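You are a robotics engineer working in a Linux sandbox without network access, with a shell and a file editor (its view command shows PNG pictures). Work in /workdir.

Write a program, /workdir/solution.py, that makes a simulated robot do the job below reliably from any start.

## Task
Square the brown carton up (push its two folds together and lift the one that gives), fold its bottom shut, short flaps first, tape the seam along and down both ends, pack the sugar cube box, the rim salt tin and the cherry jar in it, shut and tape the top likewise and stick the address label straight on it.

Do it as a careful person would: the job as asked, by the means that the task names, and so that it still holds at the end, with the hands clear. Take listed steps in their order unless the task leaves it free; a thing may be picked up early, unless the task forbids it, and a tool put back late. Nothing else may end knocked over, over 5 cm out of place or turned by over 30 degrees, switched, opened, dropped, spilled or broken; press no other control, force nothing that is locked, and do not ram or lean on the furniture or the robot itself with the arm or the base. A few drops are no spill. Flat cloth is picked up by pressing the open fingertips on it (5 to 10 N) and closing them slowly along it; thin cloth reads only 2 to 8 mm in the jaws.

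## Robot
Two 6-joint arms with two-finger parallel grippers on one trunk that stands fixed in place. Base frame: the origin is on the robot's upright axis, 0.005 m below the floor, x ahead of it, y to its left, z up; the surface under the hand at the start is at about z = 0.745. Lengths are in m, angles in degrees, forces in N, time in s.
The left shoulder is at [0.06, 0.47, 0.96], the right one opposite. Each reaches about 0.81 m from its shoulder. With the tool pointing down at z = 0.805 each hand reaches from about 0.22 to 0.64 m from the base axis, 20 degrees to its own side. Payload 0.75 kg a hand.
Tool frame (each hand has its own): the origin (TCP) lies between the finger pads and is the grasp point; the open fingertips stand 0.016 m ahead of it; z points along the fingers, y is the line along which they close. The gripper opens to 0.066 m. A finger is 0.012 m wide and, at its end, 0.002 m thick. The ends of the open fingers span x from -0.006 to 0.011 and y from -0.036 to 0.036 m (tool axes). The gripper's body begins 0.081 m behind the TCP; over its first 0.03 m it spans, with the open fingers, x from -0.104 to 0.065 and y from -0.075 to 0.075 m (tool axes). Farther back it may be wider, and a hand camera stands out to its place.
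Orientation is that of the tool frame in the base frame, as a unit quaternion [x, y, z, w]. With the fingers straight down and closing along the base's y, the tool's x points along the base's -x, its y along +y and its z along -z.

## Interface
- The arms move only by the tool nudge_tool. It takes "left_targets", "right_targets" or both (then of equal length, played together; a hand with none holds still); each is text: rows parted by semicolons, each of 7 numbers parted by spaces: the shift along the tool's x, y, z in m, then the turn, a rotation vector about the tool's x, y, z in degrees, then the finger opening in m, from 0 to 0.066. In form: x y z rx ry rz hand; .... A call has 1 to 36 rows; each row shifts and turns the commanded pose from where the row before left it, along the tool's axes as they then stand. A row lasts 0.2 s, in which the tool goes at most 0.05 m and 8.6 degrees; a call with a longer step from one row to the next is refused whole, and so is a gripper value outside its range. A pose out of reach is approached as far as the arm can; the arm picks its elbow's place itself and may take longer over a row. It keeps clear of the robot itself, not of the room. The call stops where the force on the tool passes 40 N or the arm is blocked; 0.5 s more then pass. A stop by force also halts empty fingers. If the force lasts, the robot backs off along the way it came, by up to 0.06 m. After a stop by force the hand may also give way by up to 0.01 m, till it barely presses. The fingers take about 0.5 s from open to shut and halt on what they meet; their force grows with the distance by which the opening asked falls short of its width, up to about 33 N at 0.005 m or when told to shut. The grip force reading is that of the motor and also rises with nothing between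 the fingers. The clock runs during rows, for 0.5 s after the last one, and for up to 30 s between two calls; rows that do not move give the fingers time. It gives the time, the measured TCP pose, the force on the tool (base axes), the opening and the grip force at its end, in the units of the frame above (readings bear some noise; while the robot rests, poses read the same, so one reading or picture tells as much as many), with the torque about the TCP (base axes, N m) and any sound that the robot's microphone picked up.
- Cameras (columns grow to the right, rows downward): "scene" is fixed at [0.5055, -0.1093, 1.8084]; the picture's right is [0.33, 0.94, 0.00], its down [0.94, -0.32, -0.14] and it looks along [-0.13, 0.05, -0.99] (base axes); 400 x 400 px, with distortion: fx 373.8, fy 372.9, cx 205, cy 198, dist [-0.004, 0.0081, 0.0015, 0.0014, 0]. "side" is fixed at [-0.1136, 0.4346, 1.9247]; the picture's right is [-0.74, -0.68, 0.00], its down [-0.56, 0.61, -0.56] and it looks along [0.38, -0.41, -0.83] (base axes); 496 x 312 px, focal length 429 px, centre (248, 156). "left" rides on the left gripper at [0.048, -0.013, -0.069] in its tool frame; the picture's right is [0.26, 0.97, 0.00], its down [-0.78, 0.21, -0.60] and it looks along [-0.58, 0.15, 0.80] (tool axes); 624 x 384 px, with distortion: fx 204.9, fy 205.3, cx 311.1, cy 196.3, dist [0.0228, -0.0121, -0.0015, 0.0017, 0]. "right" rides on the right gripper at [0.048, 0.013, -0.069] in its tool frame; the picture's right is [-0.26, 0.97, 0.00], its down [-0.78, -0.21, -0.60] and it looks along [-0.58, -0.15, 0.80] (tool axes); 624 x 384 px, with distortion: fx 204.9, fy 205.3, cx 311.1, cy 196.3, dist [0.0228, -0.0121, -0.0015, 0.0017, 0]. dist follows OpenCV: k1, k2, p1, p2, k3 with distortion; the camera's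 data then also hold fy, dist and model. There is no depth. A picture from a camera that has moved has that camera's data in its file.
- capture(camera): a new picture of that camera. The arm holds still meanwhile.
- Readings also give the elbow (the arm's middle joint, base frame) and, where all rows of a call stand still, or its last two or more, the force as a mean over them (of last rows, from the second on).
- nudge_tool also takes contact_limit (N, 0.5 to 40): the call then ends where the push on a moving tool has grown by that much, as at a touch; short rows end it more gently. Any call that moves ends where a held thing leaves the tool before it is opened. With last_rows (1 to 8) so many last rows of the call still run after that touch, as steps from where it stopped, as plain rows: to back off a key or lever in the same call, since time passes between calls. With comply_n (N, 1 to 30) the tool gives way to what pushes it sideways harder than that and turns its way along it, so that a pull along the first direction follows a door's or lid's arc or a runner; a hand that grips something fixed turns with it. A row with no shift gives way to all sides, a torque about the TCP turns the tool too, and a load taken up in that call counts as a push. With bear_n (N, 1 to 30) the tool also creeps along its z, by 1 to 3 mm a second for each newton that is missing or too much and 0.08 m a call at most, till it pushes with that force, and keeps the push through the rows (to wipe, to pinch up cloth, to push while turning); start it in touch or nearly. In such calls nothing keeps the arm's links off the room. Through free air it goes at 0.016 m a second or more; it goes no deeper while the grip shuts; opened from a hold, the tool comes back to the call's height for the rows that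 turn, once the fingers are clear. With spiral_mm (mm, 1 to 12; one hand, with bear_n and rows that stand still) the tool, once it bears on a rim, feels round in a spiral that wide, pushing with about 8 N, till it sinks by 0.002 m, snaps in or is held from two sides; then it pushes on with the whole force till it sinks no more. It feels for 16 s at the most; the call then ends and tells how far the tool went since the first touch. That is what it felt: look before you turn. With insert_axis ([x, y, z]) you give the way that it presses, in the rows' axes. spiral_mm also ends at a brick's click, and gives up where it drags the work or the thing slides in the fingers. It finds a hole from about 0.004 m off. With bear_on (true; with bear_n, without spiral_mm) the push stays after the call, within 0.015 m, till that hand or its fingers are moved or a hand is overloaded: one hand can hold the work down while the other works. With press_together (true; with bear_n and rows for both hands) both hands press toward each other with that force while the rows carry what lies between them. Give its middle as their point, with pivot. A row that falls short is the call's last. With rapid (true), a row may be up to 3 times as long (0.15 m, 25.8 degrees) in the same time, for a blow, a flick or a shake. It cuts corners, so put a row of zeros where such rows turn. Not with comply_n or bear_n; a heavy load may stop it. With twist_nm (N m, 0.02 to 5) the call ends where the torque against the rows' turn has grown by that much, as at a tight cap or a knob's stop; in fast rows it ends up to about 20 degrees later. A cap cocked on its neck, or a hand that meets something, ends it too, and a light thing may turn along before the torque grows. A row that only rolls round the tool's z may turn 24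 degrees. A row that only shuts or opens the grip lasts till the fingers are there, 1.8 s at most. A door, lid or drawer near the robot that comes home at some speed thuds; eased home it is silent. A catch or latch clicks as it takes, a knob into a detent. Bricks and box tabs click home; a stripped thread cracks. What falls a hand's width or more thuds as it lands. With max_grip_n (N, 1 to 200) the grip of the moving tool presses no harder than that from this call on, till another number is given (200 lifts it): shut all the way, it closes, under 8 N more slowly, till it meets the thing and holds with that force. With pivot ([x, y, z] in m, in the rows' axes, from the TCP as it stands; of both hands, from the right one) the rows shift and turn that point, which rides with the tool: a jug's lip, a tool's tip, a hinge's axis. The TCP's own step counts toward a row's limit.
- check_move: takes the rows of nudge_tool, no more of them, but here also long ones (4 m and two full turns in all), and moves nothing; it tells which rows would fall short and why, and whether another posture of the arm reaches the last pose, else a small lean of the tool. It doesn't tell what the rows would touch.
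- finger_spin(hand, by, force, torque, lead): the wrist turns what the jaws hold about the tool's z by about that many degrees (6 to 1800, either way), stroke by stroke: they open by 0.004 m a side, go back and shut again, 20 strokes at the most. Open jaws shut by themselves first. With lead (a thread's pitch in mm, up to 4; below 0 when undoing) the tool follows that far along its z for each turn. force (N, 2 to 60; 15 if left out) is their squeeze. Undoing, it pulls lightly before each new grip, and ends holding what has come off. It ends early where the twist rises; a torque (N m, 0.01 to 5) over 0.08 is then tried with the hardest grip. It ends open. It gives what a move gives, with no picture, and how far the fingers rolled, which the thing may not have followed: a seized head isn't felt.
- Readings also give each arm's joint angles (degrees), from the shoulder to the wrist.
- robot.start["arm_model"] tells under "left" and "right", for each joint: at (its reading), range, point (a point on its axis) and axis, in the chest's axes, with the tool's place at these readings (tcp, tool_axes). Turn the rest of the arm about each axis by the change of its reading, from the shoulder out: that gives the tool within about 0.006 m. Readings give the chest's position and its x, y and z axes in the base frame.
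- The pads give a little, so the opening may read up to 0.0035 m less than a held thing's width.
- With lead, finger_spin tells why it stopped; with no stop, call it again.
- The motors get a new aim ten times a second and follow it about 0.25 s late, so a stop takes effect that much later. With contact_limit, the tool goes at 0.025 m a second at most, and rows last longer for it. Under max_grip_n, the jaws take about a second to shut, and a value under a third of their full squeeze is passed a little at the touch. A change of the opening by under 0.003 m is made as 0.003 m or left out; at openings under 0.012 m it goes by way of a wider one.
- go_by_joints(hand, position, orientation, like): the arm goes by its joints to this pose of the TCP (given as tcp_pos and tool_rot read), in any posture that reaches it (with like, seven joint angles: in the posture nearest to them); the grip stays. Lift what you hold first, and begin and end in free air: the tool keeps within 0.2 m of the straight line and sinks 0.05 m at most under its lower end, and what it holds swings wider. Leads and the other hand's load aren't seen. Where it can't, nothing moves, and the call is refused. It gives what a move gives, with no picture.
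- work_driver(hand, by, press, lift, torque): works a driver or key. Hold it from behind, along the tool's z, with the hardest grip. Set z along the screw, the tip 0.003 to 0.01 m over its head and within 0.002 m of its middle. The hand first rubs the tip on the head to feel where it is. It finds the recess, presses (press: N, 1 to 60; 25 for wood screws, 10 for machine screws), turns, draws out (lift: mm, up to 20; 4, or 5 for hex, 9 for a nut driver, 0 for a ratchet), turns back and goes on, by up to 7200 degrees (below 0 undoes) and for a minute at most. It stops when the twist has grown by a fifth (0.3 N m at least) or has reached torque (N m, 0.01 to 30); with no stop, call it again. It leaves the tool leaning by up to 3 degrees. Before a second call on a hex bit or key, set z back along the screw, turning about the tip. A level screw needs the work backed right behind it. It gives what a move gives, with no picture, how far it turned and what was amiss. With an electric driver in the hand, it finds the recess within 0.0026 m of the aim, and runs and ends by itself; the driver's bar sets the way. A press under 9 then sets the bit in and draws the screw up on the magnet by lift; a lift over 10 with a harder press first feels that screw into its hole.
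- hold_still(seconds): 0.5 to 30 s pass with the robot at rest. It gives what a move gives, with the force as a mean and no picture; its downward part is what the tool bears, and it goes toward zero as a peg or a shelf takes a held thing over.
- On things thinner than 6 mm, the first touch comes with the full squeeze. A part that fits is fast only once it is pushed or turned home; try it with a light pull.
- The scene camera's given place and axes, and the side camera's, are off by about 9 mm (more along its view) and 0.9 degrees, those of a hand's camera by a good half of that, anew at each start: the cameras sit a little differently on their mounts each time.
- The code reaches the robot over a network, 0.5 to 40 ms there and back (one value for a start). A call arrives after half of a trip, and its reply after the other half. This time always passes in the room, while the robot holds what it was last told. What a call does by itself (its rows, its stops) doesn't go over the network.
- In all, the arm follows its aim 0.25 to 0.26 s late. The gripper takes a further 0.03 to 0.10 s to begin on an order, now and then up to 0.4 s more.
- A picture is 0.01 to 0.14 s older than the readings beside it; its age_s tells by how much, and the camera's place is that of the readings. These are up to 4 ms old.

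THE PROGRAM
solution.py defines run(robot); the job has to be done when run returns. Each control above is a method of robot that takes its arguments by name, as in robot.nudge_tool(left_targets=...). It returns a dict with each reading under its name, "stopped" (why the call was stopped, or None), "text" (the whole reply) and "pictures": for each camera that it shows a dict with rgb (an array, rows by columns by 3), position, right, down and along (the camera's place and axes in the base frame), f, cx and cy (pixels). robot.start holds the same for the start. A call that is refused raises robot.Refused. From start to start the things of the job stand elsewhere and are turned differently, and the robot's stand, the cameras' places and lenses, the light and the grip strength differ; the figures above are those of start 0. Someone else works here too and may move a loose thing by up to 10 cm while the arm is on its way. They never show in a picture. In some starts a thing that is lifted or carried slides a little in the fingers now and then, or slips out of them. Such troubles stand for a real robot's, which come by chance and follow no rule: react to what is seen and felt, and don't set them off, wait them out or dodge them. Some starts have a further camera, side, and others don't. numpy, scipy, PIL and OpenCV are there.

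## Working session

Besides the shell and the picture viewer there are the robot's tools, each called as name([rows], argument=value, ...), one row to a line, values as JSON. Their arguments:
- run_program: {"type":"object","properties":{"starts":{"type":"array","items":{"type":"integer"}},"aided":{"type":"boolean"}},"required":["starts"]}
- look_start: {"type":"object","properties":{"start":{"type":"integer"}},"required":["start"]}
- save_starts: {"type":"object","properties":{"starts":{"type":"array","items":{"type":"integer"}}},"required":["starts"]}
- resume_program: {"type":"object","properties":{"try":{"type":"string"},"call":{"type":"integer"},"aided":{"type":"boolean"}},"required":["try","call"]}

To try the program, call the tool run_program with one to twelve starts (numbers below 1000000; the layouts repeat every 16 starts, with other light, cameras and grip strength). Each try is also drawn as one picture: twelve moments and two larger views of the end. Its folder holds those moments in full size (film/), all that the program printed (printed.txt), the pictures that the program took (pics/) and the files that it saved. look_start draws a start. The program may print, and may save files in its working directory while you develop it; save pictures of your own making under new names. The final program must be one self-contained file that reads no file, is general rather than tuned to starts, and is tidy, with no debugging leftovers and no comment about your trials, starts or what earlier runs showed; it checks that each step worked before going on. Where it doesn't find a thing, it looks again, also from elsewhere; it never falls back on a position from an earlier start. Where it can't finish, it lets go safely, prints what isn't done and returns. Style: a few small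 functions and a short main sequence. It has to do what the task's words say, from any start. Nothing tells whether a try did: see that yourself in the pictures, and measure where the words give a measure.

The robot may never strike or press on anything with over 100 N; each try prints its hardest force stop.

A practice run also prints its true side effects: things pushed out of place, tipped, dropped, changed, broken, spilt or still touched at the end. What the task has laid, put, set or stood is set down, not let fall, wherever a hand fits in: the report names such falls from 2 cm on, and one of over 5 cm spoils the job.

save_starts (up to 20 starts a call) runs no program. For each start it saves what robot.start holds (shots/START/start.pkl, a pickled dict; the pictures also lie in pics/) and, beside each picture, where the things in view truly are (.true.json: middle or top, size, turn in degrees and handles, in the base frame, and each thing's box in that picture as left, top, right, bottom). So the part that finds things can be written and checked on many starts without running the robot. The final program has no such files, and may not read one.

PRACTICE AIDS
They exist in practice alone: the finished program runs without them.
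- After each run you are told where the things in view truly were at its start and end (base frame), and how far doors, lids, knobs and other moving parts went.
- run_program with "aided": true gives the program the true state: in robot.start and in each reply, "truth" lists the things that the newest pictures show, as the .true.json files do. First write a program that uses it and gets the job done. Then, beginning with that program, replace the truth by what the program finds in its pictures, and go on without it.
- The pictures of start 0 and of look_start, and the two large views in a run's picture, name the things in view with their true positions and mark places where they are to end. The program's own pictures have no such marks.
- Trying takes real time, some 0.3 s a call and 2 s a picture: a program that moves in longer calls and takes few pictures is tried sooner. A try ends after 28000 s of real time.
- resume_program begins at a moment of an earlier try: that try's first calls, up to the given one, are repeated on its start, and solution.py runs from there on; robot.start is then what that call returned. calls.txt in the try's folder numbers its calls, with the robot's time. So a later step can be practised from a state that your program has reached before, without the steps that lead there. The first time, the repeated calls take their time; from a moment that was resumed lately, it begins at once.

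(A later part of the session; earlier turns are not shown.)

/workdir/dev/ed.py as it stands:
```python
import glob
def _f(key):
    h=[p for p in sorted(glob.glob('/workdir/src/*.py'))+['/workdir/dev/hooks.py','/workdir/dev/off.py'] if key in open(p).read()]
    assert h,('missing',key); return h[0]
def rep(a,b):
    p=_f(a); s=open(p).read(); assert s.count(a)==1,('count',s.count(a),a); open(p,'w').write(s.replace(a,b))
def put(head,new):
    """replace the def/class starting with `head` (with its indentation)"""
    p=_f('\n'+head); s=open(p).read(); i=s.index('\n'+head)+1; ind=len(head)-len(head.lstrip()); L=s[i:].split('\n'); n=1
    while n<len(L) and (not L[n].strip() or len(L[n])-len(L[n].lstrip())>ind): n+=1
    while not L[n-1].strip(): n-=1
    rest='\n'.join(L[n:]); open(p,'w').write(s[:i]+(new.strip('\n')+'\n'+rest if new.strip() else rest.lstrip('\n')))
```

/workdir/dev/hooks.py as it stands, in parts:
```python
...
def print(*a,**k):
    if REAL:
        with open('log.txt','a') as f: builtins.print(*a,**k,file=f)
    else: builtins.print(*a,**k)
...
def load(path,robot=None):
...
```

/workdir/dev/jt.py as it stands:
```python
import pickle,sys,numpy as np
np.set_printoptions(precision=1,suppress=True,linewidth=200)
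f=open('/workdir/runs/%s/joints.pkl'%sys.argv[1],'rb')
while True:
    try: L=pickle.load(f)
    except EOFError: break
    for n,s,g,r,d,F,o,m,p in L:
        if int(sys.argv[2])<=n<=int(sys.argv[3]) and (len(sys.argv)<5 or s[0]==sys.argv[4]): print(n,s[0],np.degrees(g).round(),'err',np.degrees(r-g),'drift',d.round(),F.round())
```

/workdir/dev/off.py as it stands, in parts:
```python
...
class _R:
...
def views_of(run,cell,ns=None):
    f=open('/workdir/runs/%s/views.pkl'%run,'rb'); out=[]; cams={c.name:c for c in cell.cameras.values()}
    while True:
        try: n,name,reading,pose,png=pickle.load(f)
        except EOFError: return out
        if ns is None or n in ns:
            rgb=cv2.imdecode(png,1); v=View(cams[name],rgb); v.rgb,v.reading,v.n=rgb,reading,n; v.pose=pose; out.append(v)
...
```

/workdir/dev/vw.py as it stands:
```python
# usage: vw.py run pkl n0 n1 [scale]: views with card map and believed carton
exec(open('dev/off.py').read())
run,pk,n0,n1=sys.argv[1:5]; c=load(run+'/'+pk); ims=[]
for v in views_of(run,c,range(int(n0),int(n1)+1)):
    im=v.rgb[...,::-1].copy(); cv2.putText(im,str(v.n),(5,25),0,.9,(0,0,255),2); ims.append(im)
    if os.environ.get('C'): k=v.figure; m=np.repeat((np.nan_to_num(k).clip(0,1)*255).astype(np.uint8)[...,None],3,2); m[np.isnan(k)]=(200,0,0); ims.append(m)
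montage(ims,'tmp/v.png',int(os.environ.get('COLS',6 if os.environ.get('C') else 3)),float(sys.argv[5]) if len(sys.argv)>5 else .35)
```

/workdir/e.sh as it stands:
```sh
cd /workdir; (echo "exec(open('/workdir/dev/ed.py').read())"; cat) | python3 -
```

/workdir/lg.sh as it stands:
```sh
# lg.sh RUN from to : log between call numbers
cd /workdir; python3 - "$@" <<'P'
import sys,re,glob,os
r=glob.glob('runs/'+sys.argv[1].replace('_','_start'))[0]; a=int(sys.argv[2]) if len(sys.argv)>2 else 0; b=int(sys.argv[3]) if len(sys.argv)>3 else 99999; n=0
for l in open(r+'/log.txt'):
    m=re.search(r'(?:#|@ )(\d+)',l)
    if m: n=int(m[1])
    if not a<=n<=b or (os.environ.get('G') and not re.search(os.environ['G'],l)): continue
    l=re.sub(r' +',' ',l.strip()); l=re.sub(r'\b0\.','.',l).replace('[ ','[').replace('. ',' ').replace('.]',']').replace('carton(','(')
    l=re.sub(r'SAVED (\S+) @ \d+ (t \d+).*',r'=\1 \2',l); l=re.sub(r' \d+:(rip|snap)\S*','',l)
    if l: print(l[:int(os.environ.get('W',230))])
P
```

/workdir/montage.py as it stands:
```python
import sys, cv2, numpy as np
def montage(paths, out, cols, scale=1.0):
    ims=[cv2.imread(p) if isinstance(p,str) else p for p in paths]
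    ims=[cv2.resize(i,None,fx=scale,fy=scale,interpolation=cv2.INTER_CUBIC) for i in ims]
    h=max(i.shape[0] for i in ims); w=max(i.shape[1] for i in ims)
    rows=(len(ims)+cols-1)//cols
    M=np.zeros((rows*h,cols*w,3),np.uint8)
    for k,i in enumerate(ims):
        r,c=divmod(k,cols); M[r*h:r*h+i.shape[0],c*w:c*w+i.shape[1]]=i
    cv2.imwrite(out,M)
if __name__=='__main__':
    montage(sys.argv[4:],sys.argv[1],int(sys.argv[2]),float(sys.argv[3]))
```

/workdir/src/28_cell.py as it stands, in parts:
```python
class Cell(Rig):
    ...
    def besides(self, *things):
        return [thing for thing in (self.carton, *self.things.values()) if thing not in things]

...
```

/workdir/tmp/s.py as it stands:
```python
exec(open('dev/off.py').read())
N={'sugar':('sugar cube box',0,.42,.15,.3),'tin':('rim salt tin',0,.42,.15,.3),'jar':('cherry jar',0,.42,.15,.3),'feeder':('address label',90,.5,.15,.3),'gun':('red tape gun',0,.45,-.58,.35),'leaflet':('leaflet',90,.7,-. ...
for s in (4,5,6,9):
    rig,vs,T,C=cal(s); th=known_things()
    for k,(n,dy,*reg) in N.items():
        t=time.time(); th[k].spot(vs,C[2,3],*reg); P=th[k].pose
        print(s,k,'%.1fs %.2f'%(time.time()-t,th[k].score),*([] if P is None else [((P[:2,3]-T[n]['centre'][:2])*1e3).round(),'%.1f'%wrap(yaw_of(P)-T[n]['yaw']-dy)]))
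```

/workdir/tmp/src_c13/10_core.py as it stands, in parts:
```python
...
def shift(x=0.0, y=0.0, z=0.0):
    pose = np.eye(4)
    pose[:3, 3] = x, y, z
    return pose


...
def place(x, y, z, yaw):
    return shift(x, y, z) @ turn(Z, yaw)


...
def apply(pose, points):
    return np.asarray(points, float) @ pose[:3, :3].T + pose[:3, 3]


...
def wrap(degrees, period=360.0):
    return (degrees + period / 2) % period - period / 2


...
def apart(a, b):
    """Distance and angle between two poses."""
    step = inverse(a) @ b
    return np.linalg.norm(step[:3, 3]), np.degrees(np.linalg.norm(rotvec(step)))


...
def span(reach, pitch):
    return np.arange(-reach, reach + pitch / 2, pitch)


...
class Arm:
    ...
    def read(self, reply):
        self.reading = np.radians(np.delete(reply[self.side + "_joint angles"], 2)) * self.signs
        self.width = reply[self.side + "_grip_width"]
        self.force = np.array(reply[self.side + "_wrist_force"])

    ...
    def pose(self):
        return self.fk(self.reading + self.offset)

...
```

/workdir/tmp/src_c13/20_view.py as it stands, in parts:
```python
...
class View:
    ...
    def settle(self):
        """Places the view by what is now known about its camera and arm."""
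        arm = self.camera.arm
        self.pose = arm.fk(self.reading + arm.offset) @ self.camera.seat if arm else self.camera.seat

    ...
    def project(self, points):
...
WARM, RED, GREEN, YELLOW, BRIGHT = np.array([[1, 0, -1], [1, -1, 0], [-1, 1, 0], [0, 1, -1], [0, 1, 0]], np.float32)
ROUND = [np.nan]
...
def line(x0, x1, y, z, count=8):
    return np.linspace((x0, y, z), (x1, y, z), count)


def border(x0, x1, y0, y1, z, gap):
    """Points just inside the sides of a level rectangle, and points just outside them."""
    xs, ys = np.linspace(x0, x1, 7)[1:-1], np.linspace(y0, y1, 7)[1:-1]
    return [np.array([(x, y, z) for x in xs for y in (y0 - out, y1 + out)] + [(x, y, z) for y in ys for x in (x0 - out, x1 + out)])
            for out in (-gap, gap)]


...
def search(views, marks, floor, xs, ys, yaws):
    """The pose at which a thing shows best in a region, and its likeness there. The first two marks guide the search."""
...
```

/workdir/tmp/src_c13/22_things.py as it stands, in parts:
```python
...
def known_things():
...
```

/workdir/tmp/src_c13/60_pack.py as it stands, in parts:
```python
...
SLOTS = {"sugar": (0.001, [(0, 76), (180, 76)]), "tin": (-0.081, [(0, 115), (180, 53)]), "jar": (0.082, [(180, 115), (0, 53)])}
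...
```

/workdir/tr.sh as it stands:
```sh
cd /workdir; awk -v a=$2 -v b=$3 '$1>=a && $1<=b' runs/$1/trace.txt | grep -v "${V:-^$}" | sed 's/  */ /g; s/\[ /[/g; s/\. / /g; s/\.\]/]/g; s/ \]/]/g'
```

View /workdir/tmp/v.png

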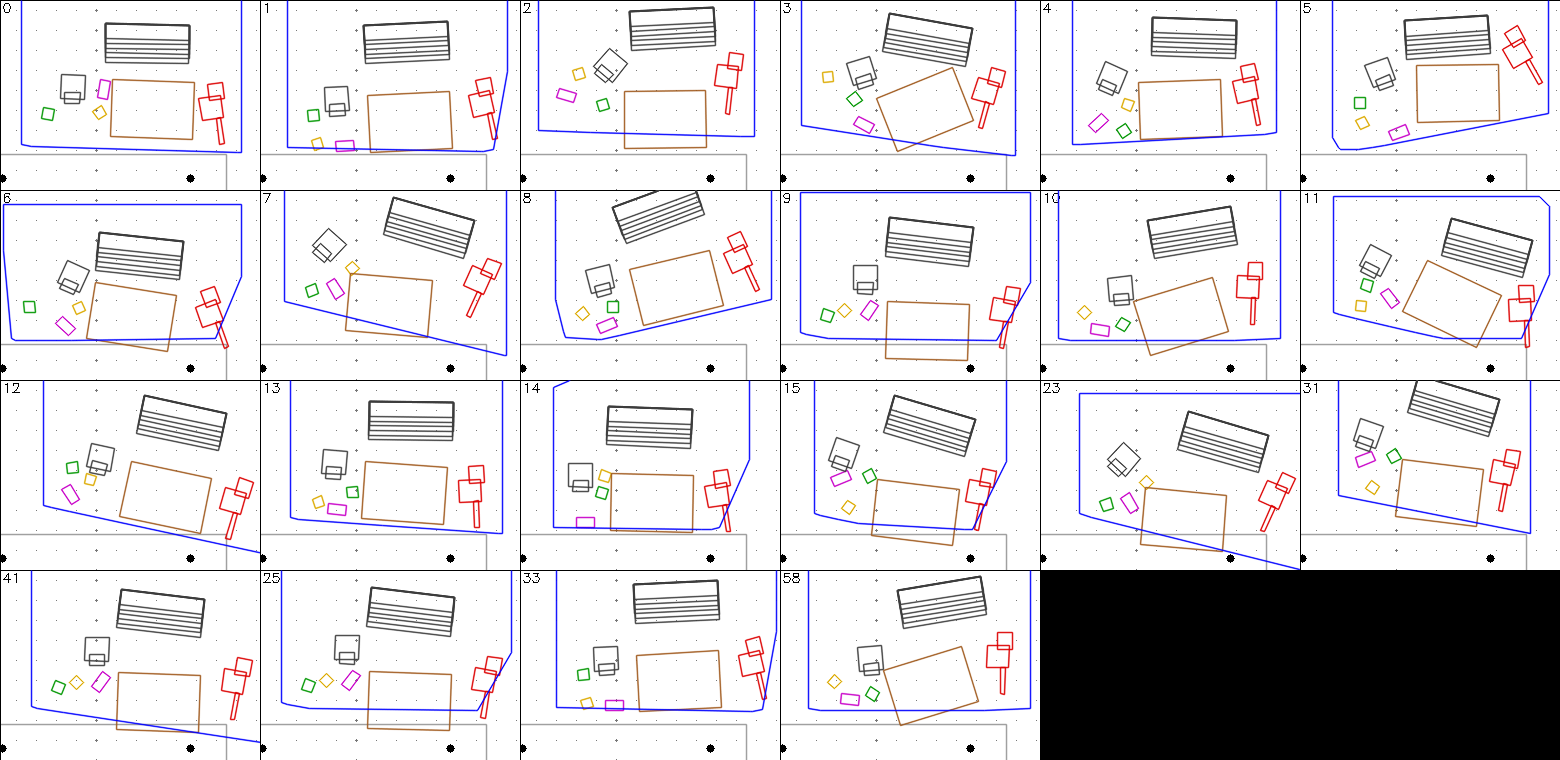

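```bash
cd /workdir && sh e.sh <<'E'
rep("c.table=cv2.convexHull(np.vstack([apply(t.pose,t.points*(.8 if t is flat else 1)) for t in c.besides()])[:,:2].astype(np.float32));","c.table=pickle.load(open('/workdir/dev/tables.pkl','rb'))[k];")
E
W=200 sh lg.sh 115_41 388 600 | head -70; sh tr.sh 115_start41 388 470 | cut -c1-150 | head -60
```

```text
#388 LOC (.384 -.205 -83) moved (.001 .003 1) skew 2 hits [203] err [1 -2 -85] yaw -.2 roll -180 tilt -.0 th 92 fl 89 89 ? 90 | 0 0 0 1
shows .06
=turn_upright388 t 714
?move_good 0s no; plan move_it_away 1s room 12 [(.300 .060 90)]
plan remove 0s room 13 [move_good 0 box(.393 -.019 -36) 0 62 (.300 .060 90) .085]
spot box .88 (.389 -.013 -36) [-3 5] -1
#404 left box [-8  -1] yaw 1 w 60.3 66.0
plan move_good 0s room 12 [1 box(.300 .060 90) 0 76 (.384 -.206 -83) .23]
spot box .84 (.300 .050 91) [- -2] -0
FAILED the hand does not hold the sugar cube box ['pack_all', 'pack', 'perform', 'h', 'move_good', 'holds', 'require']
#418 err [1 -2 -2] yaw -.2 roll -180 tilt .0 th 92 fl 89 89 90 90 | 0 ? 0 1
=fail418 t 770
#435 LOC (.384 -.204 -83) moved (-.000 .000 -0) skew 2 hits [213] err [1 -2 -2] yaw -.2 roll -180 tilt -.0 th 92 fl 89 89 ? 90 | 0 0 0 1
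?move_good 0s [1 box(.300 .050 91) 0 76 (.385 -.205 -83) .23] room 7; plan move_good 0s room 7 [1 box(.300 .050 91) 0 76 (.385 -.205 -83) .23]
spot box .18 NO
spot box .57 (.322 .091 89) [ -23] -2
FAILED the sugar cube box has been moved ['pack_all', 'pack', 'perform', 'h', 'move_good', 'reach_good', 'confirm', 'require']
#443 err [1 -2 -2] yaw -.2 roll -180 tilt .0 th 92 fl 89 89 90 90 | 0 ? 0 1
=fail443 t 815
#460 LOC (.384 -.205 -83) moved (.001 -.000 -0) skew 2 hits [197] err [ -2 -2] yaw -.1 roll -180 tilt -.0 th 92 fl 89 89 ? 90 | 0 0 0 1
?move_good 0s no; plan move_it_away 1s room 12 [(.300 .060 90)]
plan remove 0s room 15 [drag_good 0 box(.322 .091 89) 90 90 (.300 .060 90)]
spot box .62 NO
spot box .86 (.342 .115 91) [20 1] 0
FAILED the sugar cube box has been moved ['pack_all', 'pack', 'move_away', 'perform', 'remove', 'h', 'drag_good', 'reach_good', 'confirm', 'require']
#468 err [ -2 -2] yaw -.1 roll 180 tilt .0 th 92 fl 89 ? 90 90 | 0 0 0 1
=fail468 t 854
#485 LOC (.384 -.205 -83) moved (-.000 .000 0) skew 2 hits [204] err [1 -2 -2] yaw -.1 roll -180 tilt -.0 th 92 fl 89 89 ? 90 | 0 0 0 1
?move_good 0s no; plan move_it_away 2s room 9 [(.300 .060 90)]
plan remove 0s room 9 [drag_good 0 box(.342 .115 91) 90 90 (.300 .060 90)]
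spot box .83 (.343 .118 91) [21 4] 0
#500 dragged box [ 15 -1] yaw -1 w 60.1 65.5
plan move_good 0s room 12 [1 box(.300 .060 90) 0 76 (.384 -.206 -83) .23]
spot box .41 NO
spot box .83 (.284 .060 89) [-1 -] -0
FAILED the hand does not hold the sugar cube box ['pack_all', 'pack', 'perform', 'h', 'move_good', 'holds', 'require']
#514 err [1 -2 -2] yaw -.1 roll -180 tilt .0 th 92 fl 89 89 90 90 | 0 ? 0 1
=fail514 t 929
#531 LOC (.384 -.204 -83) moved (-.001 -.000 0) skew 2 hits [209] err [1 -1 -2] yaw -.1 roll -180 tilt -.0 th 92 fl 89 89 ? 90 | 0 0 0 1
?move_good 0s [1 box(.284 .060 89) 0 76 (.384 -.205 -83) .23] room 12; plan move_good 0s room 12 [1 box(.284 .060 89) 0 76 (.384 -.205 -83) .23]
spot box .74 (.280 .059 91) [-17 -3] 1
FAILED the hand does not hold the sugar cube box ['pack_all', 'pack', 'perform', 'h', 'move_good', 'holds', 'require']
#541 err [1 -2 -2] yaw -.2 roll -180 tilt .0 th 92 fl 89 89 90 90 | 0 ? 0 1
=fail541 t 981
Stopped because the hand does not hold the sugar cube box Not done: pack the goods, fold the top shut, tape the top, stick the label on, put the tape gun back.
389 rise l[286 -11 1093] e[-3.5 1.1 -4.2] f[1 -4 6] w66.0 r[212 -342 1162] e[-2.5 0 1.9] f[2 3 -5] w66.0
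390 swing l[286 -11 1093] e[-3.5 1.1 -4.2] f[1 -2 6] w66.0 r[257 -468 1165] e[-3.3 1.4 5.3] f[3 2 -6] w66.0
391 rise l[287 -10 1162] e[-1.8 -0.2 1.7] f[-2 3 -10] w66.0 r[257 -469 1165] e[-3.3 1.1 5.3] f[3 2 -5] w66.0
392 swing l[350 16 1160] e[-0.1 0 0.5] f[8 -16 9] w66.0 r[257 -469 1165] e[-3.3 1.1 5.3] f[3 2 -6] w66.0
393 descend l[356 8 868] e[1.9 -0.7 1.8] f[-9 15 0] w66.0 r[257 -469 1165] e[-3.3 1.1 5.3] f[2 3 -5] w66.0
396 reach_good l[388 -15 758] e[1.9 -0.3 1.8] f[-10 14 6] w66.0 r[257 -469 1165] e[-3.3 0.7 5.3] f[3 2 -5] w66.0
397 jaws l[389 -16 758] e[2.7 -1.2 1.7] f[-8 16 5] w49.1 r[257 -469 1165] e[-3.3 0.7 5.3] f[2 3 -6] w66.0
398 move_good l[383 -8 837] e[0.1 1 -3.8] f[3 -7 -9] w49.1 r[257 -469 1165] e[-3.3 0.7 5.3] f[3 2 -5] w66.0
399 move_good l[383 -8 837] e[0.1 1 -3.8] f[4 -6 -9] w49.1 r[257 -469 1165] e[-3.3 0.7 5.3] f[2 3 -4] w66.0
400 move_good l[302 50 841] e[1.5 -2.7 -0.1] f[-1 1 0] w49.1 r[257 -469 1165] e[-3.3 0.7 5.3] f[3 3 -6] w66.0
401 move_good l[300 52 758] e[0.2 -0.8 2.1] f[-11 20 6] w49.1 r[257 -469 1165] e[-3.3 0.7 5.3] f[2 3 -6] w66.0
402 jaws l[300 51 756] e[0.4 -1.2 0.5] f[-10 21 5] w60.3 r[257 -469 1165] e[-3.3 0.7 5.3] f[4 3 -5] w66.0
403 move_good l[301 51 840] e[0.7 -1 -0.5] f[-1 1 -8] w60.3 r[257 -469 1165] e[-3.3 0.7 5.3] f[2 2 -6] w66.0
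405 rise l[296 63 1162] e[1 0.8 1.8] f[1 0 -6] w60.3 r[257 -469 1165] e[-3.3 0.7 5.3] f[2 2 -5] w66.0
406 swing l[525 510 1171] e[-4.2 0.3 11.5] f[-12 -1 -13] w60.3 r[257 -469 1165] e[-3.3 0.7 5.3] f[4 1 -6] w66.0
407 rise l[525 510 1171] e[-4.2 0.3 11.5] f[-5 -1 -8] w60.3 r[257 -469 1165] e[-3.3 0.7 5.3] f[3 2 -6] w66.0
408 swing l[525 510 1171] e[-4.2 0.3 11.5] f[-6 -1 -7] w60.3 r[257 -469 1165] e[-3.3 0.7 5.3] f[3 2 -6] w66.0
409 rise l[525 510 1171] e[-4.2 0.3 11.5] f[-6 -1 -7] w60.3 r[257 -469 1165] e[-3.3 0.7 5.3] f[3 2 -5] w66.0
410 swing l[525 510 1171] e[-4.2 0.3 11.5] f[-5 -2 -8] w60.3 r[257 -469 1165] e[-3.3 0.7 5.3] f[2 2 -5] w66.0
411 rise l[525 510 1171] e[-4.2 0.3 11.5] f[-5 -1 -7] w60.3 r[257 -469 1165] e[-3.3 0.7 5.3] f[2 3 -5] w66.0
412 swing l[525 510 1171] e[-4.2 0.3 11.5] f[-5 0 -6] w60.3 r[295 10 1161] e[-0.5 1.1 1.3] f[-6 -12 -6] w66.0
413 descend l[525 510 1171] e[-4.2 0.3 11.5] f[-5 0 -7] w60.3 r[297 18 869] e[-2.5 1.8 1.8] f[-8 -14 2] w66.0
416 reach_good l[525 510 1171] e[-4.2 0.3 11.5] f[-6 0 -8] w60.3 r[302 60 769] e[2.5 3.6 11.9] f[-6 -17 10] w66.0
417 jaws l[525 510 1171] e[-4.2 0.3 11.5] f[-6 -1 -6] w60.3 r[302 62 769] e[2.4 6.2 12.2] f[-4 -11 7] w35.6
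419 jaws l[525 510 1171] e[-4.2 0.3 11.5] f[-4 -1 -7] w60.3 r[302 62 769] e[2.4 6.2 12.2] f[-4 -12 7] w35.6
420 let_go l[525 510 1171] e[-4.2 0.3 11.5] f[-5 0 -5] w60.3 r[298 47 793] e[-1.7 -1.6 -3.1] f[9 19 -8] w35.6
421 rise l[525 510 1171] e[-4.2 0.3 11.5] f[-5 -1 -7] w60.3 r[297 39 1160] e[1.9 -0.9 0.4] f[2 3 -4] w35.6
422 swing l[525 510 1171] e[-4.2 0.3 11.5] f[-5 -1 -8] w60.3 r[622 -450 1165] e[0.2 -2.1 4.9] f[11 1 2] w35.6
423 jaws l[525 510 1171] e[-4.2 0.3 11.5] f[-6 0 -7] w60.3 r[622 -451 1165] e[0.2 -2.6 4.8] f[11 0 1] w35.6
424 let_go l[522 504 1197] e[0.2 -0.2 -1.7] f[-24 0 -21] w60.3 r[622 -451 1165] e[0.2 -2.6 4.8] f[10 0 1] w35.6
425 rise l[522 504 1197] e[0.2 -0.2 -1.7] f[-23 1 -21] w60.3 r[622 -451 1165] e[0.2 -2.6 4.8] f[10 0 1] w35.6
426 swing l[522 511 1198] e[-0.1 0.1 -0.6] f[-24 -1 -22] w60.3 r[622 -451 1165] e[0.2 -2.6 4.8] f[11 1 1] w35.6
427 rise l[522 511 1198] e[-0.1 0.1 -0.6] f[-24 -2 -21] w60.3 r[622 -451 1165] e[0.2 -2.6 4.8] f[10 0 1] w35.6
428 rise l[522 511 1198] e[0.3 0.2 -1] f[-2 -1 0] w66.0 r[622 -451 1165] e[0.2 -2.6 4.8] f[1 0 1] w65.5
429 swing r[216 -342 1161] e[-0.4 -0.6 0.6] f[6 4 8] w65.5
430 swing l[290 -12 1159] e[-1 -1.3 -0.9] f[10 -20 13] w66.0
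431 descend l[291 -16 1096] e[-1 -3.3 -1.8] f[2 -3 6] w66.0 r[219 -339 1095] e[-0.4 0.9 -2.3] f[-3 1 3] w65.5
436 rise l[290 -13 1161] e[-1.3 -2 1.2] f[-1 2 -10] w66.0
437 swing l[595 468 1166] e[1.1 -1.9 6] f[4 -2 -3] w66.0
438 rise l[595 468 1166] e[1.1 -1.9 6] f[3 -2 -2] w66.0 r[216 -345 1159] e[-1.1 -3.1 -0.6] f[0 4 -4] w65.5
439 swing l[595 468 1166] e[1.1 -1.9 6] f[3 0 -4] w66.0 r[295 -3 1162] e[-1.4 -1.2 2] f[-6 -13 -7] w65.5
440 descend l[595 468 1166] e[1.1 -1.9 6] f[3 0 -3] w66.0 r[300 12 872] e[-0.4 5.8 4.6] f[-8 -15 -1] w65.5
444 jaws l[595 468 1166] e[1.1 -1.9 6] f[3 0 -3] w66.0 r[300 12 870] e[-0.3 6.1 2.9] f[-9 -16 0] w65.5
445 let_go l[595 468 1166] e[1.1 -1.9 6] f[4 -1 -4] w66.0 r[300 1 906] e[-0.8 2 -0.6] f[1 2 -10] w65.5
446 rise l[595 468 1166] e[1.1 -1.9 6] f[4 -1 -4] w66.0 r[297 -7 1161] e[0.9 0.6 0.6] f[1 4 -6] w65.5
447 swing l[595 468 1166] e[1.1 -1.9 6] f[3 0 -3] w66.0 r[577 -444 1167] e[-1.6 1 6.9] f[-3 1 -9] w65.5
448 jaws l[595 468 1166] e[1.1 -1.9 6] f[4 0 -2] w66.0 r[577 -444 1167] e[-1.6 1.3 6.9] f[-3 2 -8] w65.5
449 let_go l[575 469 1195] e[-1.2 -1 0.6] f[-3 0 -10] w66.0 r[577 -444 1167] e[-1.6 1.3 6.9] f[-2 2 -8] w65.5
450 rise l[575 469 1195] e[-1.2 -1 0.6] f[-2 0 -10] w66.0 r[577 -444 1167] e[-1.6 1.3 6.9] f[-3 2 -8] w65.5
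451 swing l[575 469 1195] e[-1.2 -1 0.6] f[-2 -1 -10] w66.0 r[577 -444 1167] e[-1.6 1.3 6.9] f[-1 2 -8] w65.5
452 rise l[575 469 1195] e[-1.2 -1 0.6] f[-2 0 -11] w66.0 r[577 -444 1167] e[-1.6 1.3 6.9] f[-2 2 -8] w65.5
453 rise l[575 469 1195] e[-1.2 -1 0.6] f[-1 -1 -11] w66.0 r[577 -444 1167] e[-1.6 1.3 6.9] f[-3 1 -8] w65.5
454 swing r[213 -341 1159] e[-4.1 0.1 -0.5] f[4 7 7] w65.5
455 swing l[291 -14 1152] e[0 -3.8 -8] f[-3 8 -4] w66.0 r[213 -341 1159] e[-4.1 0.1 -0.5] f[4 7 9] w65.5
456 descend l[293 -17 1099] e[0.4 -4.6 1.4] f[1 -3 5] w66.0 r[219 -337 1096] e[-1 2.2 -1.7] f[-4 0 4] w65.5
461 rise l[292 -17 1097] e[0.2 -4.3 -0.4] f[0 -3 6] w66.0 r[215 -341 1162] e[-2.4 0.1 1.9] f[5 0 -5] w65.5
462 swing l[292 -17 1097] e[0.2 -4.3 -0.4] f[2 -4 6] w66.0 r[260 -469 1165] e[-2.9 0.8 5.5] f[2 1 -3] w65.5
463 rise l[291 -13 1160] e[-0.4 -2.2 0.3] f[0 2 -8] w66.0 r[260 -469 1165] e[-2.9 0.8 5.5] f[4 2 -3] w65.5
464 swing l[356 96 1160] e[-0.2 -1 -0.4] f[8 -10 8] w66.0 r[260 -469 1165] e[-2.9 0.8 5.5] f[2 1 -2] w65.5
465 descend l[362 90 868] e[-0.3 -0.1 0.1] f[-12 14 0] w66.0 r[260 -469 1165] e[-2.9 0.8 5.5] f[3 1 -3] w65.5
```

```bash
cd /workdir && sh tr.sh 115_start41 506 516 | sed 's/l\[5.*] w6[0-9.]* r/r/' | cut -c1-100; sh tr.sh 115_start41 535 543 | sed 's/l\[5.*] w6[0-9.]* r/r/'| cut -c1-100; python3 dev/jt.py 115_start41 412 417 r; python3 dev/jt.py 115_start41 508 513 r;  python3 dev/jt.py 115_start41 535 540 r; COLS=3 python3 dev/vw.py 115_start41 fail514 510 511 1; cp tmp/v.png tmp/v1.png; cat dev/sv.py | head -20; ls runs/115_start41/pics | awk -F_ '$1>400' | grep side | tr '\n' ' '
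```

```text
506 swing r[259 -471 1165] e[-3 -1.4 5.5] f[0 3 -5] w65.5
507 rise r[259 -471 1165] e[-3 -1.4 5.5] f[0 3 -4] w65.5
508 swing r[295 11 1161] e[-0.8 1.9 1.1] f[-6 -14 -7] w65.5
509 descend r[300 22 872] e[-0.3 5.4 4.9] f[-6 -12 1] w65.5
512 reach_good r[304 66 783] e[4.4 10.2 26.2] f[-7 -20 21] w66.0
513 jaws r[299 72 783] e[-1.3 15.4 25.8] f[-8 -10 19] w36.9
515 jaws r[299 72 783] e[-1.3 15.4 25.8] f[-8 -12 19] w36.9
516 let_go r[299 49 792] e[-0.7 0.1 -3.9] f[8 18 -8] w36.4
535 swing r[278 7 1161] e[-1.2 -1.1 0.5] f[-6 -12 -7] w66.0
536 descend r[282 19 871] e[-1.3 3 3.6] f[-7 -14 1] w66.0
539 reach_good r[289 68 783] e[5 12.5 25.5] f[-8 -18 20] w65.8
540 jaws r[292 70 783] e[8.4 14.5 25.7] f[-3 -13 15] w40.3
542 jaws r[292 70 783] e[8.4 14.5 25.7] f[-3 -14 15] w40.3
543 let_go r[283 49 793] e[-1 1.1 -3.6] f[8 18 -7] w37.2
412 r [ 61.   8.  72.   8.  57. -32.] err [ 0.1  0.1 -0.3 -0.  -0.  -0.1] drift [ 1.  1. -1.  1. -1. -1.] [ -6. -12.  -6.]
413 r [ 61.  35.  76.   8.  57. -32.] err [ 0.3 -0.4  0.4  0.1 -0.6 -0.1] drift [ 1.  1. -1.  1. -1. -1.] [ -8. -14.   2.]
416 r [ 63.  52.  67.   8.  49. -31.] err [-0.  -1.2  0.  -0.  -0.1  0.3] drift [ 1.  1. -1.  1. -1.  1.] [ -6. -17.  10.]
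417 r [ 63.  52.  67.   8.  49. -31.] err [ 0.1 -1.  -0.4  0.1 -0.3  0.2] drift [ 1.  1. -1.  1. -1.  1.] [ -4. -11.   7.]
508 r [ 61.   8.  72.   8.  57. -32.] err [ 0.3  0.1 -0.2 -0.4 -0.3  0.3] drift [ 1.  1. -1.  1. -1. -1.] [ -6. -14.  -7.]
509 r [ 61.  35.  76.   8.  57. -32.] err [ 0.3 -0.1 -0.7 -0.  -0.3  0.1] drift [ 1.  1. -1.  1. -1. -1.] [ -6. -12.   1.]
512 r [ 63.  52.  67.   8.  49. -31.] err [-0.  -2.1 -1.   0.4  0.5  0.2] drift [ 1.  1. -1.  1. -1.  1.] [ -7. -20.  21.]
513 r [ 63.  52.  67.   8.  49. -31.] err [ 0.6 -1.8 -1.4  0.9  0.2  0.3] drift [ 1.  1. -1.  1. -1.  1.] [ -8. -10.  19.]
535 r [ 63.   6.  75.   7.  55. -29.] err [ 0.1 -0.5  0.6 -0.  -0.4  0.2] drift [ 1.  1. -1.  1. -1. -1.] [ -6. -12.  -7.]
536 r [ 63.  34.  79.   7.  55. -29.] err [ 0.3 -0.3 -0.  -0.  -0.4  0.1] drift [ 1.  1. -1.  1. -1. -1.] [ -7. -14.   1.]
539 r [ 65.  51.  70.   7.  47. -28.] err [ 0.1 -1.8 -1.5 -0.2  0.3  0.6] drift [ 1.  1. -1.  1. -1.  1.] [ -8. -18.  20.]
540 r [ 65.  51.  70.   7.  47. -28.] err [-0.1 -1.6 -1.8 -0.2 -0.3 -0.2] drift [ 1.  1. -1.  1. -1.  1.] [ -3. -13.  15.]
# sv.py RUN n [scale] [x0 y0 x1 y1]: last n side pictures (or list a,b,c)
import sys,glob,cv2; sys.path.insert(0,'/workdir')
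from montage import montage
d=glob.glob('/workdir/runs/%s*'%sys.argv[1])[0]; fs=sorted(glob.glob(d+'/pics/*_side.png'),key=lambda f:int(f.split('/')[-1].split('_')[0])) or sorted(glob.glob(d+'/pics/*_scene.png'))
a=sys.argv[2]; fs=[fs[int(i)] for i in a.split(',') if i] if ',' in a else fs[-int(a):]
s=float(sys.argv[3]) if len(sys.argv)>3 else 2; b=list(map(int,sys.argv[4:8])) or [170,50,370,230]
montage([cv2.imread(f)[b[1]:b[3],b[0]:b[2]] for f in fs],'/workdir/tmp/v.png',min(len(fs),3),s)
417_side.json 417_side.png 419_side.json 419_side.png 423_side.json 423_side.png 449_side.json 449_side.png 464_side.json 464_side.png 490_side.json 490_side.png 515_side.json 515_side.png 547_side.json 547_side.png 562_side.json 562_side.png 589_side.json 589_side.png 
```

```bash
cd /workdir && ls runs/115_start41/pics | awk -F_ '$1>550 && $1<592' | grep png | tr '\n' ' '; grep -n "" runs/115_start41/calls.txt | sed -n 508,516p | cut -c1-150
```

```text
558_right.png 562_side.png 577_right.png 578_left.png 579_scene.png 586_right.png 589_side.png 508:508 919.6 s nudge_tool
509:509 922.4 s nudge_tool
510:510 923.4 s hold_still
511:511 923.4 s capture
512:512 926.9 s nudge_tool
513:513 929.2 s nudge_tool
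514:514 929.3 s capture
515:515 930.4 s nudge_tool
516:516 932.0 s nudge_tool
```

View /workdir/tmp/v1.png

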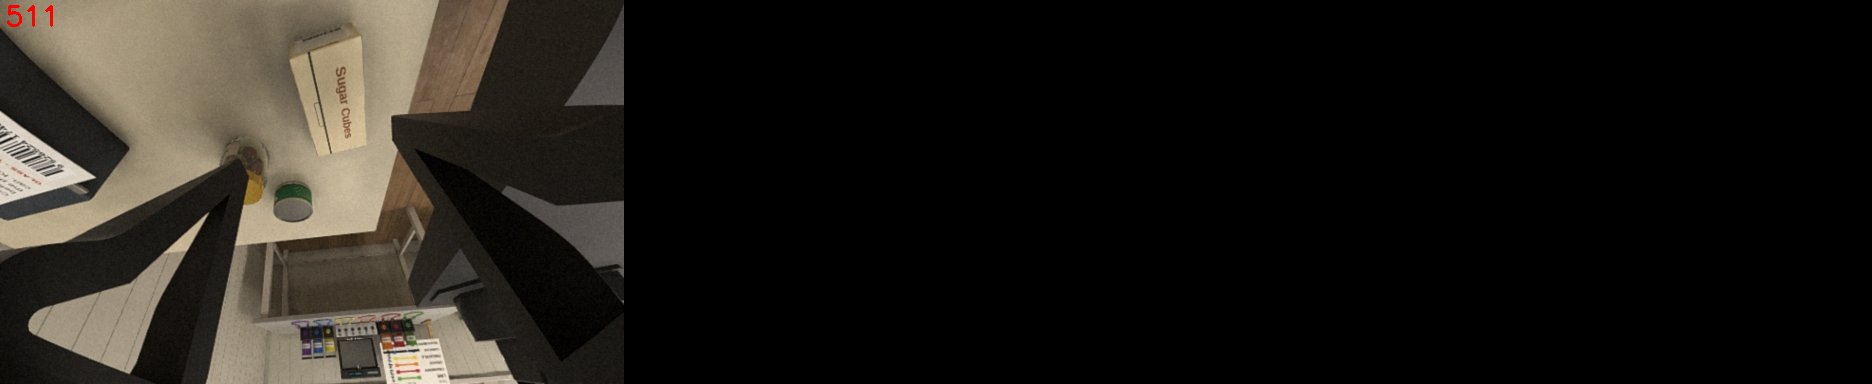

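```bash
cd /workdir && ls -t tmp/*.py | head -8; for r in runs/11[45]_start*; do grep -h "spot \(box\|tin\|jar\)" $r/log.txt | grep -v "spot flat\|spot carton" | sed 's/.*spot /spot /' | awk -v r=${r#runs/} '{printf "%s %s %s| ", $2,$3,($4=="NO"?"NO":$7 $8 $9)} END{print r}'; done | sed 's/\.\]/]/g' | cut -c1-330
```

```text
tmp/tb.py
tmp/q.py
tmp/w.py
tmp/a.py
tmp/f.py
tmp/p.py
tmp/h.py
tmp/h2.py
box 0.88 [-5.4]-1| jar 0.91 [-2.3]| box 0.86 [-5.4]-1| jar 0.90 [-5.2]| 114_start0
114_start14
114_start15
box 0.87 [7.6]-1| box 0.79 [2.5]-179| tin 0.74 [4.4]| jar 0.90 [4.6]| jar 0.84 [2.4]| 114_start18
box 0.86 [21.5]-0| box 0.81 [3.-2]| tin 0.82 [4.1]| tin 0.00 NO| tin 0.04 NO| tin 0.30 NO| tin 0.55 [2.-1]| tin 0.54 NO| tin 0.54 [4.1]| tin 0.78 [4.0]| jar 0.83 [1.-2]| 114_start21
box 0.88 [-7.0]0| jar 0.90 [-3.1]| 114_start23
box 0.83 [-1.-2]-0| box 0.80 [1.-2]| box 0.80 [1.-2]| tin 0.83 [1.-0]| jar 0.82 [-2.-4]| 114_start24
114_start28
tin 0.91 [-1.7]| tin 0.78 [-6.4]| jar 0.77 [-8.4]| box 0.89 [-2.3]1| box 0.76 [-16.16]0| box 0.81 [-16.17]1| box 0.85 [-7.3]-1| 114_start31
jar 0.90 [-1.-1]| 114_start6
114_start7
114_start9
box 0.88 [-5.5]-1| jar 0.91 [-0.5]| box 0.86 [-5.6]-1| jar 0.90 [-4.3]| box 0.92 [-0.4]-180| tin 0.61 NO| tin 0.61 [-7.5]| tin 0.71 [-5.3]| jar 0.85 [-6.0]| jar 0.00 NO| jar 0.00 NO| jar 0.31 [-16.-34]| jar 0.22 NO| jar 0.22 NO| jar 0.34 [-21.-49]| jar 0.00 NO| jar 0.21 NO| jar 0.20 NO| jar 0.20 NO| jar 0.27 NO| jar 0.00 NO| jar
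box 0.85 [3.-1]| box 0.78 [5.0]-180| tin 0.58 NO| tin 0.58 [4.-2]| tin 0.61 NO| tin 0.61 [4.-1]| jar 0.88 [3.-3]| jar 0.80 [1.-2]| 115_start14
tin 0.40 NO| tin 0.70 [-5.1]| tin 0.55 NO| tin 0.55 [-3.1]| tin 0.65 NO| tin 0.65 [-4.1]| tin 0.00 NO| tin 0.06 NO| tin 0.56 [-4.0]| tin 0.83 [-2.3]| jar 0.77 [-6.-1]| box 0.86 [-2.-0]-0| box 0.47 NO| box 0.77 [-4.1]-1| box 0.79 [-4.2]-0| 115_start15
box 0.89 [-5.-1]-1| jar 0.89 [-1.-2]| box 0.85 [-2.-2]-1| tin 0.55 NO| tin 0.54 [2.-0]| 115_start23
box 0.78 [3.-2]| box 0.81 [4.-2]| tin 0.91 [1.-3]| tin 0.84 [3.-4]| jar 0.78 [3.-6]| 115_start28
box 0.30 NO| box 0.79 [20.4]180| box 0.78 [20.4]179| box 0.85 [1.3]-179| box 0.79 [3.0]-180| tin 0.77 [0.3]| tin 0.66 NO| tin 0.66 [2.0]| jar 0.85 [-2.-3]| 115_start37
box 0.88 [-3.5]-1| box 0.84 [-0.-2]-0| box 0.18 NO| box 0.57 [0.-23]| box 0.62 NO| box 0.86 [20.1]0| box 0.83 [21.4]0| box 0.41 NO| box 0.83 [-1.-0]-0| box 0.74 [-17.-3]1| 115_start41
box 0.83 [-2.-0]-1| box 0.78 [-0.2]-180| tin 0.45 NO| tin 0.45 [-3.0]| tin 0.84 [-1.1]| tin 0.00 NO| tin 0.13 NO| tin 0.31 [-3.-3]| tin 0.41 NO| tin 0.41 NO| tin 0.45 [-2.-3]| tin 0.40 NO| tin 0.39 NO| tin 0.46 [-3.-0]| tin 0.41 NO| tin 0.41 NO| tin 0.46 [-2.-2]| 115_start6
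box 0.86 [-5.1]-1| box 0.10 NO| box 0.11 NO| box 0.36 [-16.-73]-71| box 0.47 NO| box 0.68 [4.-35]| box 0.48 NO| box 0.49 [-11.-70]-46| box 0.25 NO| box 0.48 [-6.-108]| box 0.52 NO| box 0.59 [-13.-142]| 115_start7
box 0.88 [-1.1]-1| box 0.82 [1.1]-2| tin 0.76 [0.1]| tin 0.82 [4.-1]| jar 0.79 [1.0]| 115_start9
```

```bash
cd /workdir && cat tmp/q.py; echo ----; cat tmp/w.py; ls runs | sed 's/_start.*//' | uniq -c | tail -32 | tr '\n' ' '; grep -l "spot box" runs/*/log.txt | wc -l
```

```text
exec(open('dev/off.py').read())
ims=[]
for run,pk,name,ns,poses in (('115_start41','fail418','sugar',range(405,545),[(.300,.050,91),(.322,.091,89),(.342,.115,91),(.284,.060,89),(.280,.059,91)]),('115_start6','fail470','tin',range(460,530),[(.24,.033,0),(.288,.066,0),(.288,.066,0)])):
    c=load(run+'/'+pk,_R()); t=c.things[name]
    vs=[v for v in views_of(run,c,ns) if v.camera.arm and v.pose[2,3]<1.0]
    print([(v.n,v.camera.name) for v in vs])
    if name=='sugar': vs=vs[:2]+vs[-3:]
    for v,p in zip(vs,poses):
        P=place(p[0],p[1],t.pose[2,3],p[2]); im=cropat(v,P[:3,3],.1,230,apply(P,grid(*t.boxes[0].T))); cv2.putText(im,str(v.n),(2,12),0,.45,(0,0,255)); ims.append(im)
cv2.imwrite('tmp/v.png',np.vstack([np.hstack(ims[i:i+4]) for i in (0,4)]))
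----
import json,glob,numpy as np,pickle
def T(k):
    d={}
    for f in glob.glob('shots/%d/pics/*.true.json'%k):
        j=json.load(open(f)); j=j if isinstance(j,list) else j.get('things',j)
        for t in j: d[t['name']]=t
    return d
if __name__=='__main__':
  for k in sorted(int(p.split('/')[1]) for p in glob.glob('shots/*')):
    if k<16: continue
    a,b=T(k%16),T(k); s=''
    c=np.subtract(b['brown carton']['centre'],a['brown carton']['centre'])*1e3
    r=[np.abs(np.subtract(b[n]['centre'],a[n]['centre'])*1e3-c).max() for n in a if n in b and 'centre' in a[n]]
    print(k,c.round().astype(int),'%.0f'%(b['brown carton']['yaw']-a['brown carton']['yaw']),'%.0f'%max(r),end=' | ')
      1 080       1 081       1 082       1 083       1 084       1 085       1 086       1 087       1 088       1 089       1 090       1 091       1 092       1 093       1 094       1 095       1 096       1 097       1 098       2 099       6 100       1 101       9 102       1 103       1 104       9 105       1 106       1 107       1 108       8 109      12 114      10 115 62
```

```bash
cd /workdir && cat > dev/ds.py <<'E'
exec(open('dev/off.py').read())
import re
def events(run,word):
    out=[]
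    for m in re.finditer(r'spot %s (\S+) \((\S+) (\S+) (\S+)\) \[ *(\S+) +(\S+?) *\] (-?\d+)?'%word,open('runs/%s/log.txt'%run).read()):
        s,x,y,w,dx,dy,dw=[float(g or 0) for g in m.groups()]; out.append((round(x-dx/1e3,3),round(y-dy/1e3,3),wrap(w-dw)))
    return out
if __name__=='__main__':
  D=[]
  for d in sorted(glob.glob('runs/1*/log.txt')):
    run=d.split('/')[1]; pk=sorted(glob.glob('runs/%s/loc*.pkl'%run))
    if not pk or not os.path.exists('runs/%s/views.pkl'%run): continue
    c=load(pk[0][5:-4],_R()); z=c.carton.pose[2,3]; T=known_things()
    f=open('runs/%s/views.pkl'%run,'rb'); idx=[]
    while True:
        try: n,name,reading,pose,png=pickle.load(f); idx.append((n,name,pose))
        except EOFError: break
    ns={n for n,_,_ in idx}
    for name,word in(('sugar','box'),('tin','tin'),('jar','jar')):
        ev=events(run,word)
        if not ev: continue
        if idx[0][0]<10: D.append((name,run,'survey',ev[0]))
        for n,cam,P in idx:
            if n>38 and cam!='scene' and n+1 not in ns and n-1 not in ns and P[2,3]<1.0:
                near=[e for e in set(ev) if np.hypot(e[0]-P[0,3],e[1]-P[1,3])<.16]
                if near:
                    v=views_of(run,c,[n]); sc=[search(v,T[name].marks,z,e[0]+span(.004,.004),e[1]+span(.004,.004),[e[2]] if name=='sugar' else ROUND)[1] for e in near]
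                    if max(sc)>(.6 if name=='sugar' else .33): D.append((name,run,n,near[np.argmax(sc)]))
  pickle.dump(D,open('dev/ds.pkl','wb'))
  for name in SLOTS: print(name,sum(d[0]==name and d[2]=='survey' for d in D),sum(d[0]==name and d[2]!='survey' for d in D))
E
time python3 dev/ds.py; cat > tmp/q.py <<'E'
exec(open('dev/off.py').read())
D=pickle.load(open('dev/ds.pkl','rb')); ims=[]
for name,run,n,e in D:
    if name=='sugar' and n!='survey' and len(ims)<24:
        c=load(sorted(glob.glob('runs/%s/loc*.pkl'%run))[0][5:-4],_R()); z=c.carton.pose[2,3]; v=views_of(run,c,[n])
        P,s=search(v,known_things()['sugar'].marks,z,e[0]+span(.004,.004),e[1]+span(.004,.004),e[2]+span(2,2))
        xs=np.arange(-.07,.07,.0007); ys=np.arange(-.05,.05,.0007)[::-1]; G=np.stack(np.meshgrid(xs,ys),-1); uv=v[0].project(apply(P@shift(z=.034),np.dstack([G,0*G[...,0]]))).astype(np.float32)
        ims.append(cv2.remap(v[0].rgb[...,::-1].copy(),uv[...,0],uv[...,1],cv2.INTER_CUBIC))
cv2.imwrite('tmp/v.png',np.vstack([np.hstack(ims[i:i+6]) for i in range(0,24,6)]))
E
python3 tmp/q.py
```

```text
sugar 54 84
tin 54 70
jar 54 83
real	0m10.222s
user	0m8.423s
sys	0m1.579s
```

View /workdir/tmp/v.png

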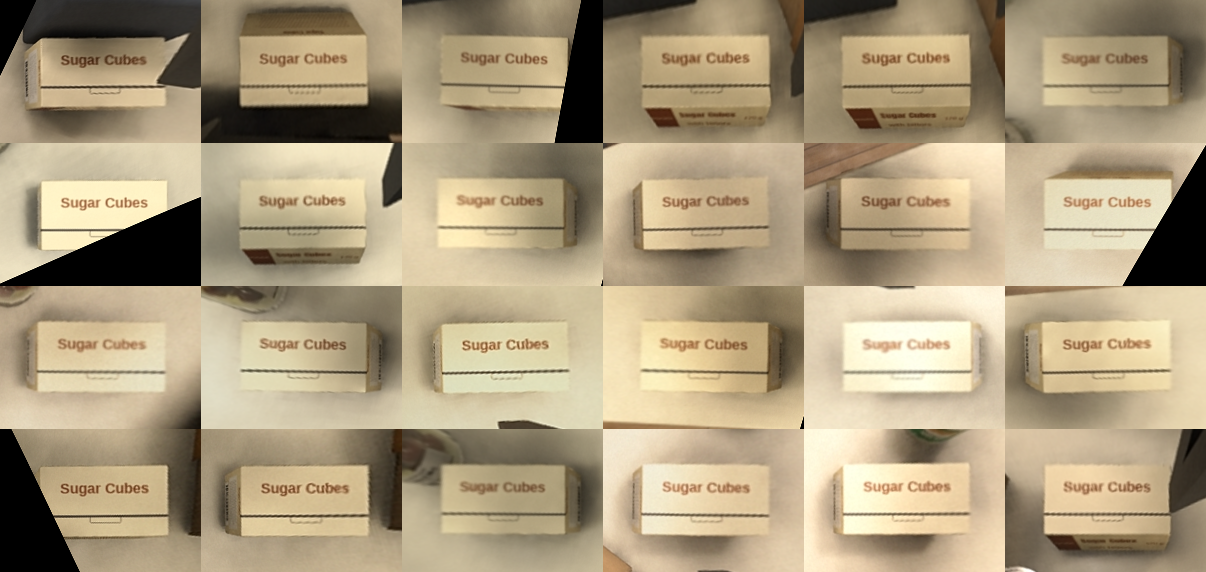

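```bash
cd /workdir && cat > tmp/q.py <<'E'
exec(open('dev/off.py').read())
D=pickle.load(open('dev/ds.pkl','rb'))
text=line(-0.027, 0.027, 0.0085, 0.034); seam=line(-0.04, 0.04, -0.011, 0.034)
T2=[(text, text + 0.011 * Y, RED, 0.12), (text, text - 0.011 * Y, RED, 0.12)]
B=[(*border(-0.045, 0.045, -0.025, 0.025, 0.034, 0.003), None, 0.15)]
M={'old':known_things()['sugar'].marks,
 'two':T2+[(seam+.007*Y,seam,BRIGHT,.15),(seam-.008*Y,seam,BRIGHT,.15)]+B,
 'three':T2+[(seam+.007*Y,seam,BRIGHT,.15),(seam-.008*Y,seam,BRIGHT,.15),(seam-.009*Y,seam-.019*Y,None,.12)]+B}
R={k:[] for k in M}; rng=np.random.default_rng(0)
for name,run,n,e in D:
    if name=='sugar':
        c=load(sorted(glob.glob('runs/%s/loc*.pkl'%run))[0][5:-4],_R()); z=c.carton.pose[2,3]; v=views_of(run,c,range(38) if n=='survey' else [n])
        if n=='survey': [x.settle() for x in v]
        o=rng.uniform(-.015,.015,2); A=place(e[0],e[1],z,e[2])@place(0,.017,0,180)
        for k,m in M.items():
            P,s=search(v,m,z,e[0]+span(.004,.004),e[1]+span(.004,.004),e[2]+span(2,2))
            _,s2=search(v,m,z,A[0,3]+span(.004,.004),A[1,3]+span(.004,.004),e[2]+180+span(2,2))
            Q,s3=search(v,m,z,e[0]+o[0]+span(.03,.007),e[1]+o[1]+span(.03,.007),np.arange(0,360,15))
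            R[k].append((n=='survey',s,s2,s3,apart(P,Q)[0]))
for k,r in R.items():
    r=np.array(r)
    for sv in (0,1):
        q=r[r[:,0]==sv]; print(k,sv,'true',np.percentile(q[:,1],[0,10,50]),'margin',np.percentile(q[:,1]-q[:,2],[0,10,50]),'found',np.percentile(q[:,3],[0,10,50]),'wrong',np.sort(q[:,4])[-4:])
E
time python3 tmp/q.py
```

```text
old 0 true [0.645 0.781 0.834] margin [-0.057  0.012  0.101] found [0.642 0.783 0.84 ] wrong [0.021 0.021 0.021 0.021]
old 1 true [0.711 0.735 0.836] margin [-0.003  0.022  0.057] found [0.711 0.735 0.835] wrong [0.001 0.001 0.001 0.017]
two 0 true [0.655 0.809 0.863] margin [-0.04   0.146  0.267] found [0.653 0.814 0.863] wrong [0.021 0.021 0.021 0.021]
two 1 true [0.717 0.757 0.857] margin [0.059 0.096 0.189] found [0.716 0.757 0.857] wrong [0.    0.001 0.001 0.001]
three 0 true [0.545 0.779 0.877] margin [-0.108  0.15   0.303] found [0.547 0.797 0.876] wrong [0.016 0.016 0.017 0.017]
three 1 true [0.757 0.792 0.868] margin [0.097 0.157 0.23 ] found [0.757 0.792 0.867] wrong [0.    0.    0.    0.001]
real	4m19.232s
user	4m14.676s
sys	0m2.900s
```

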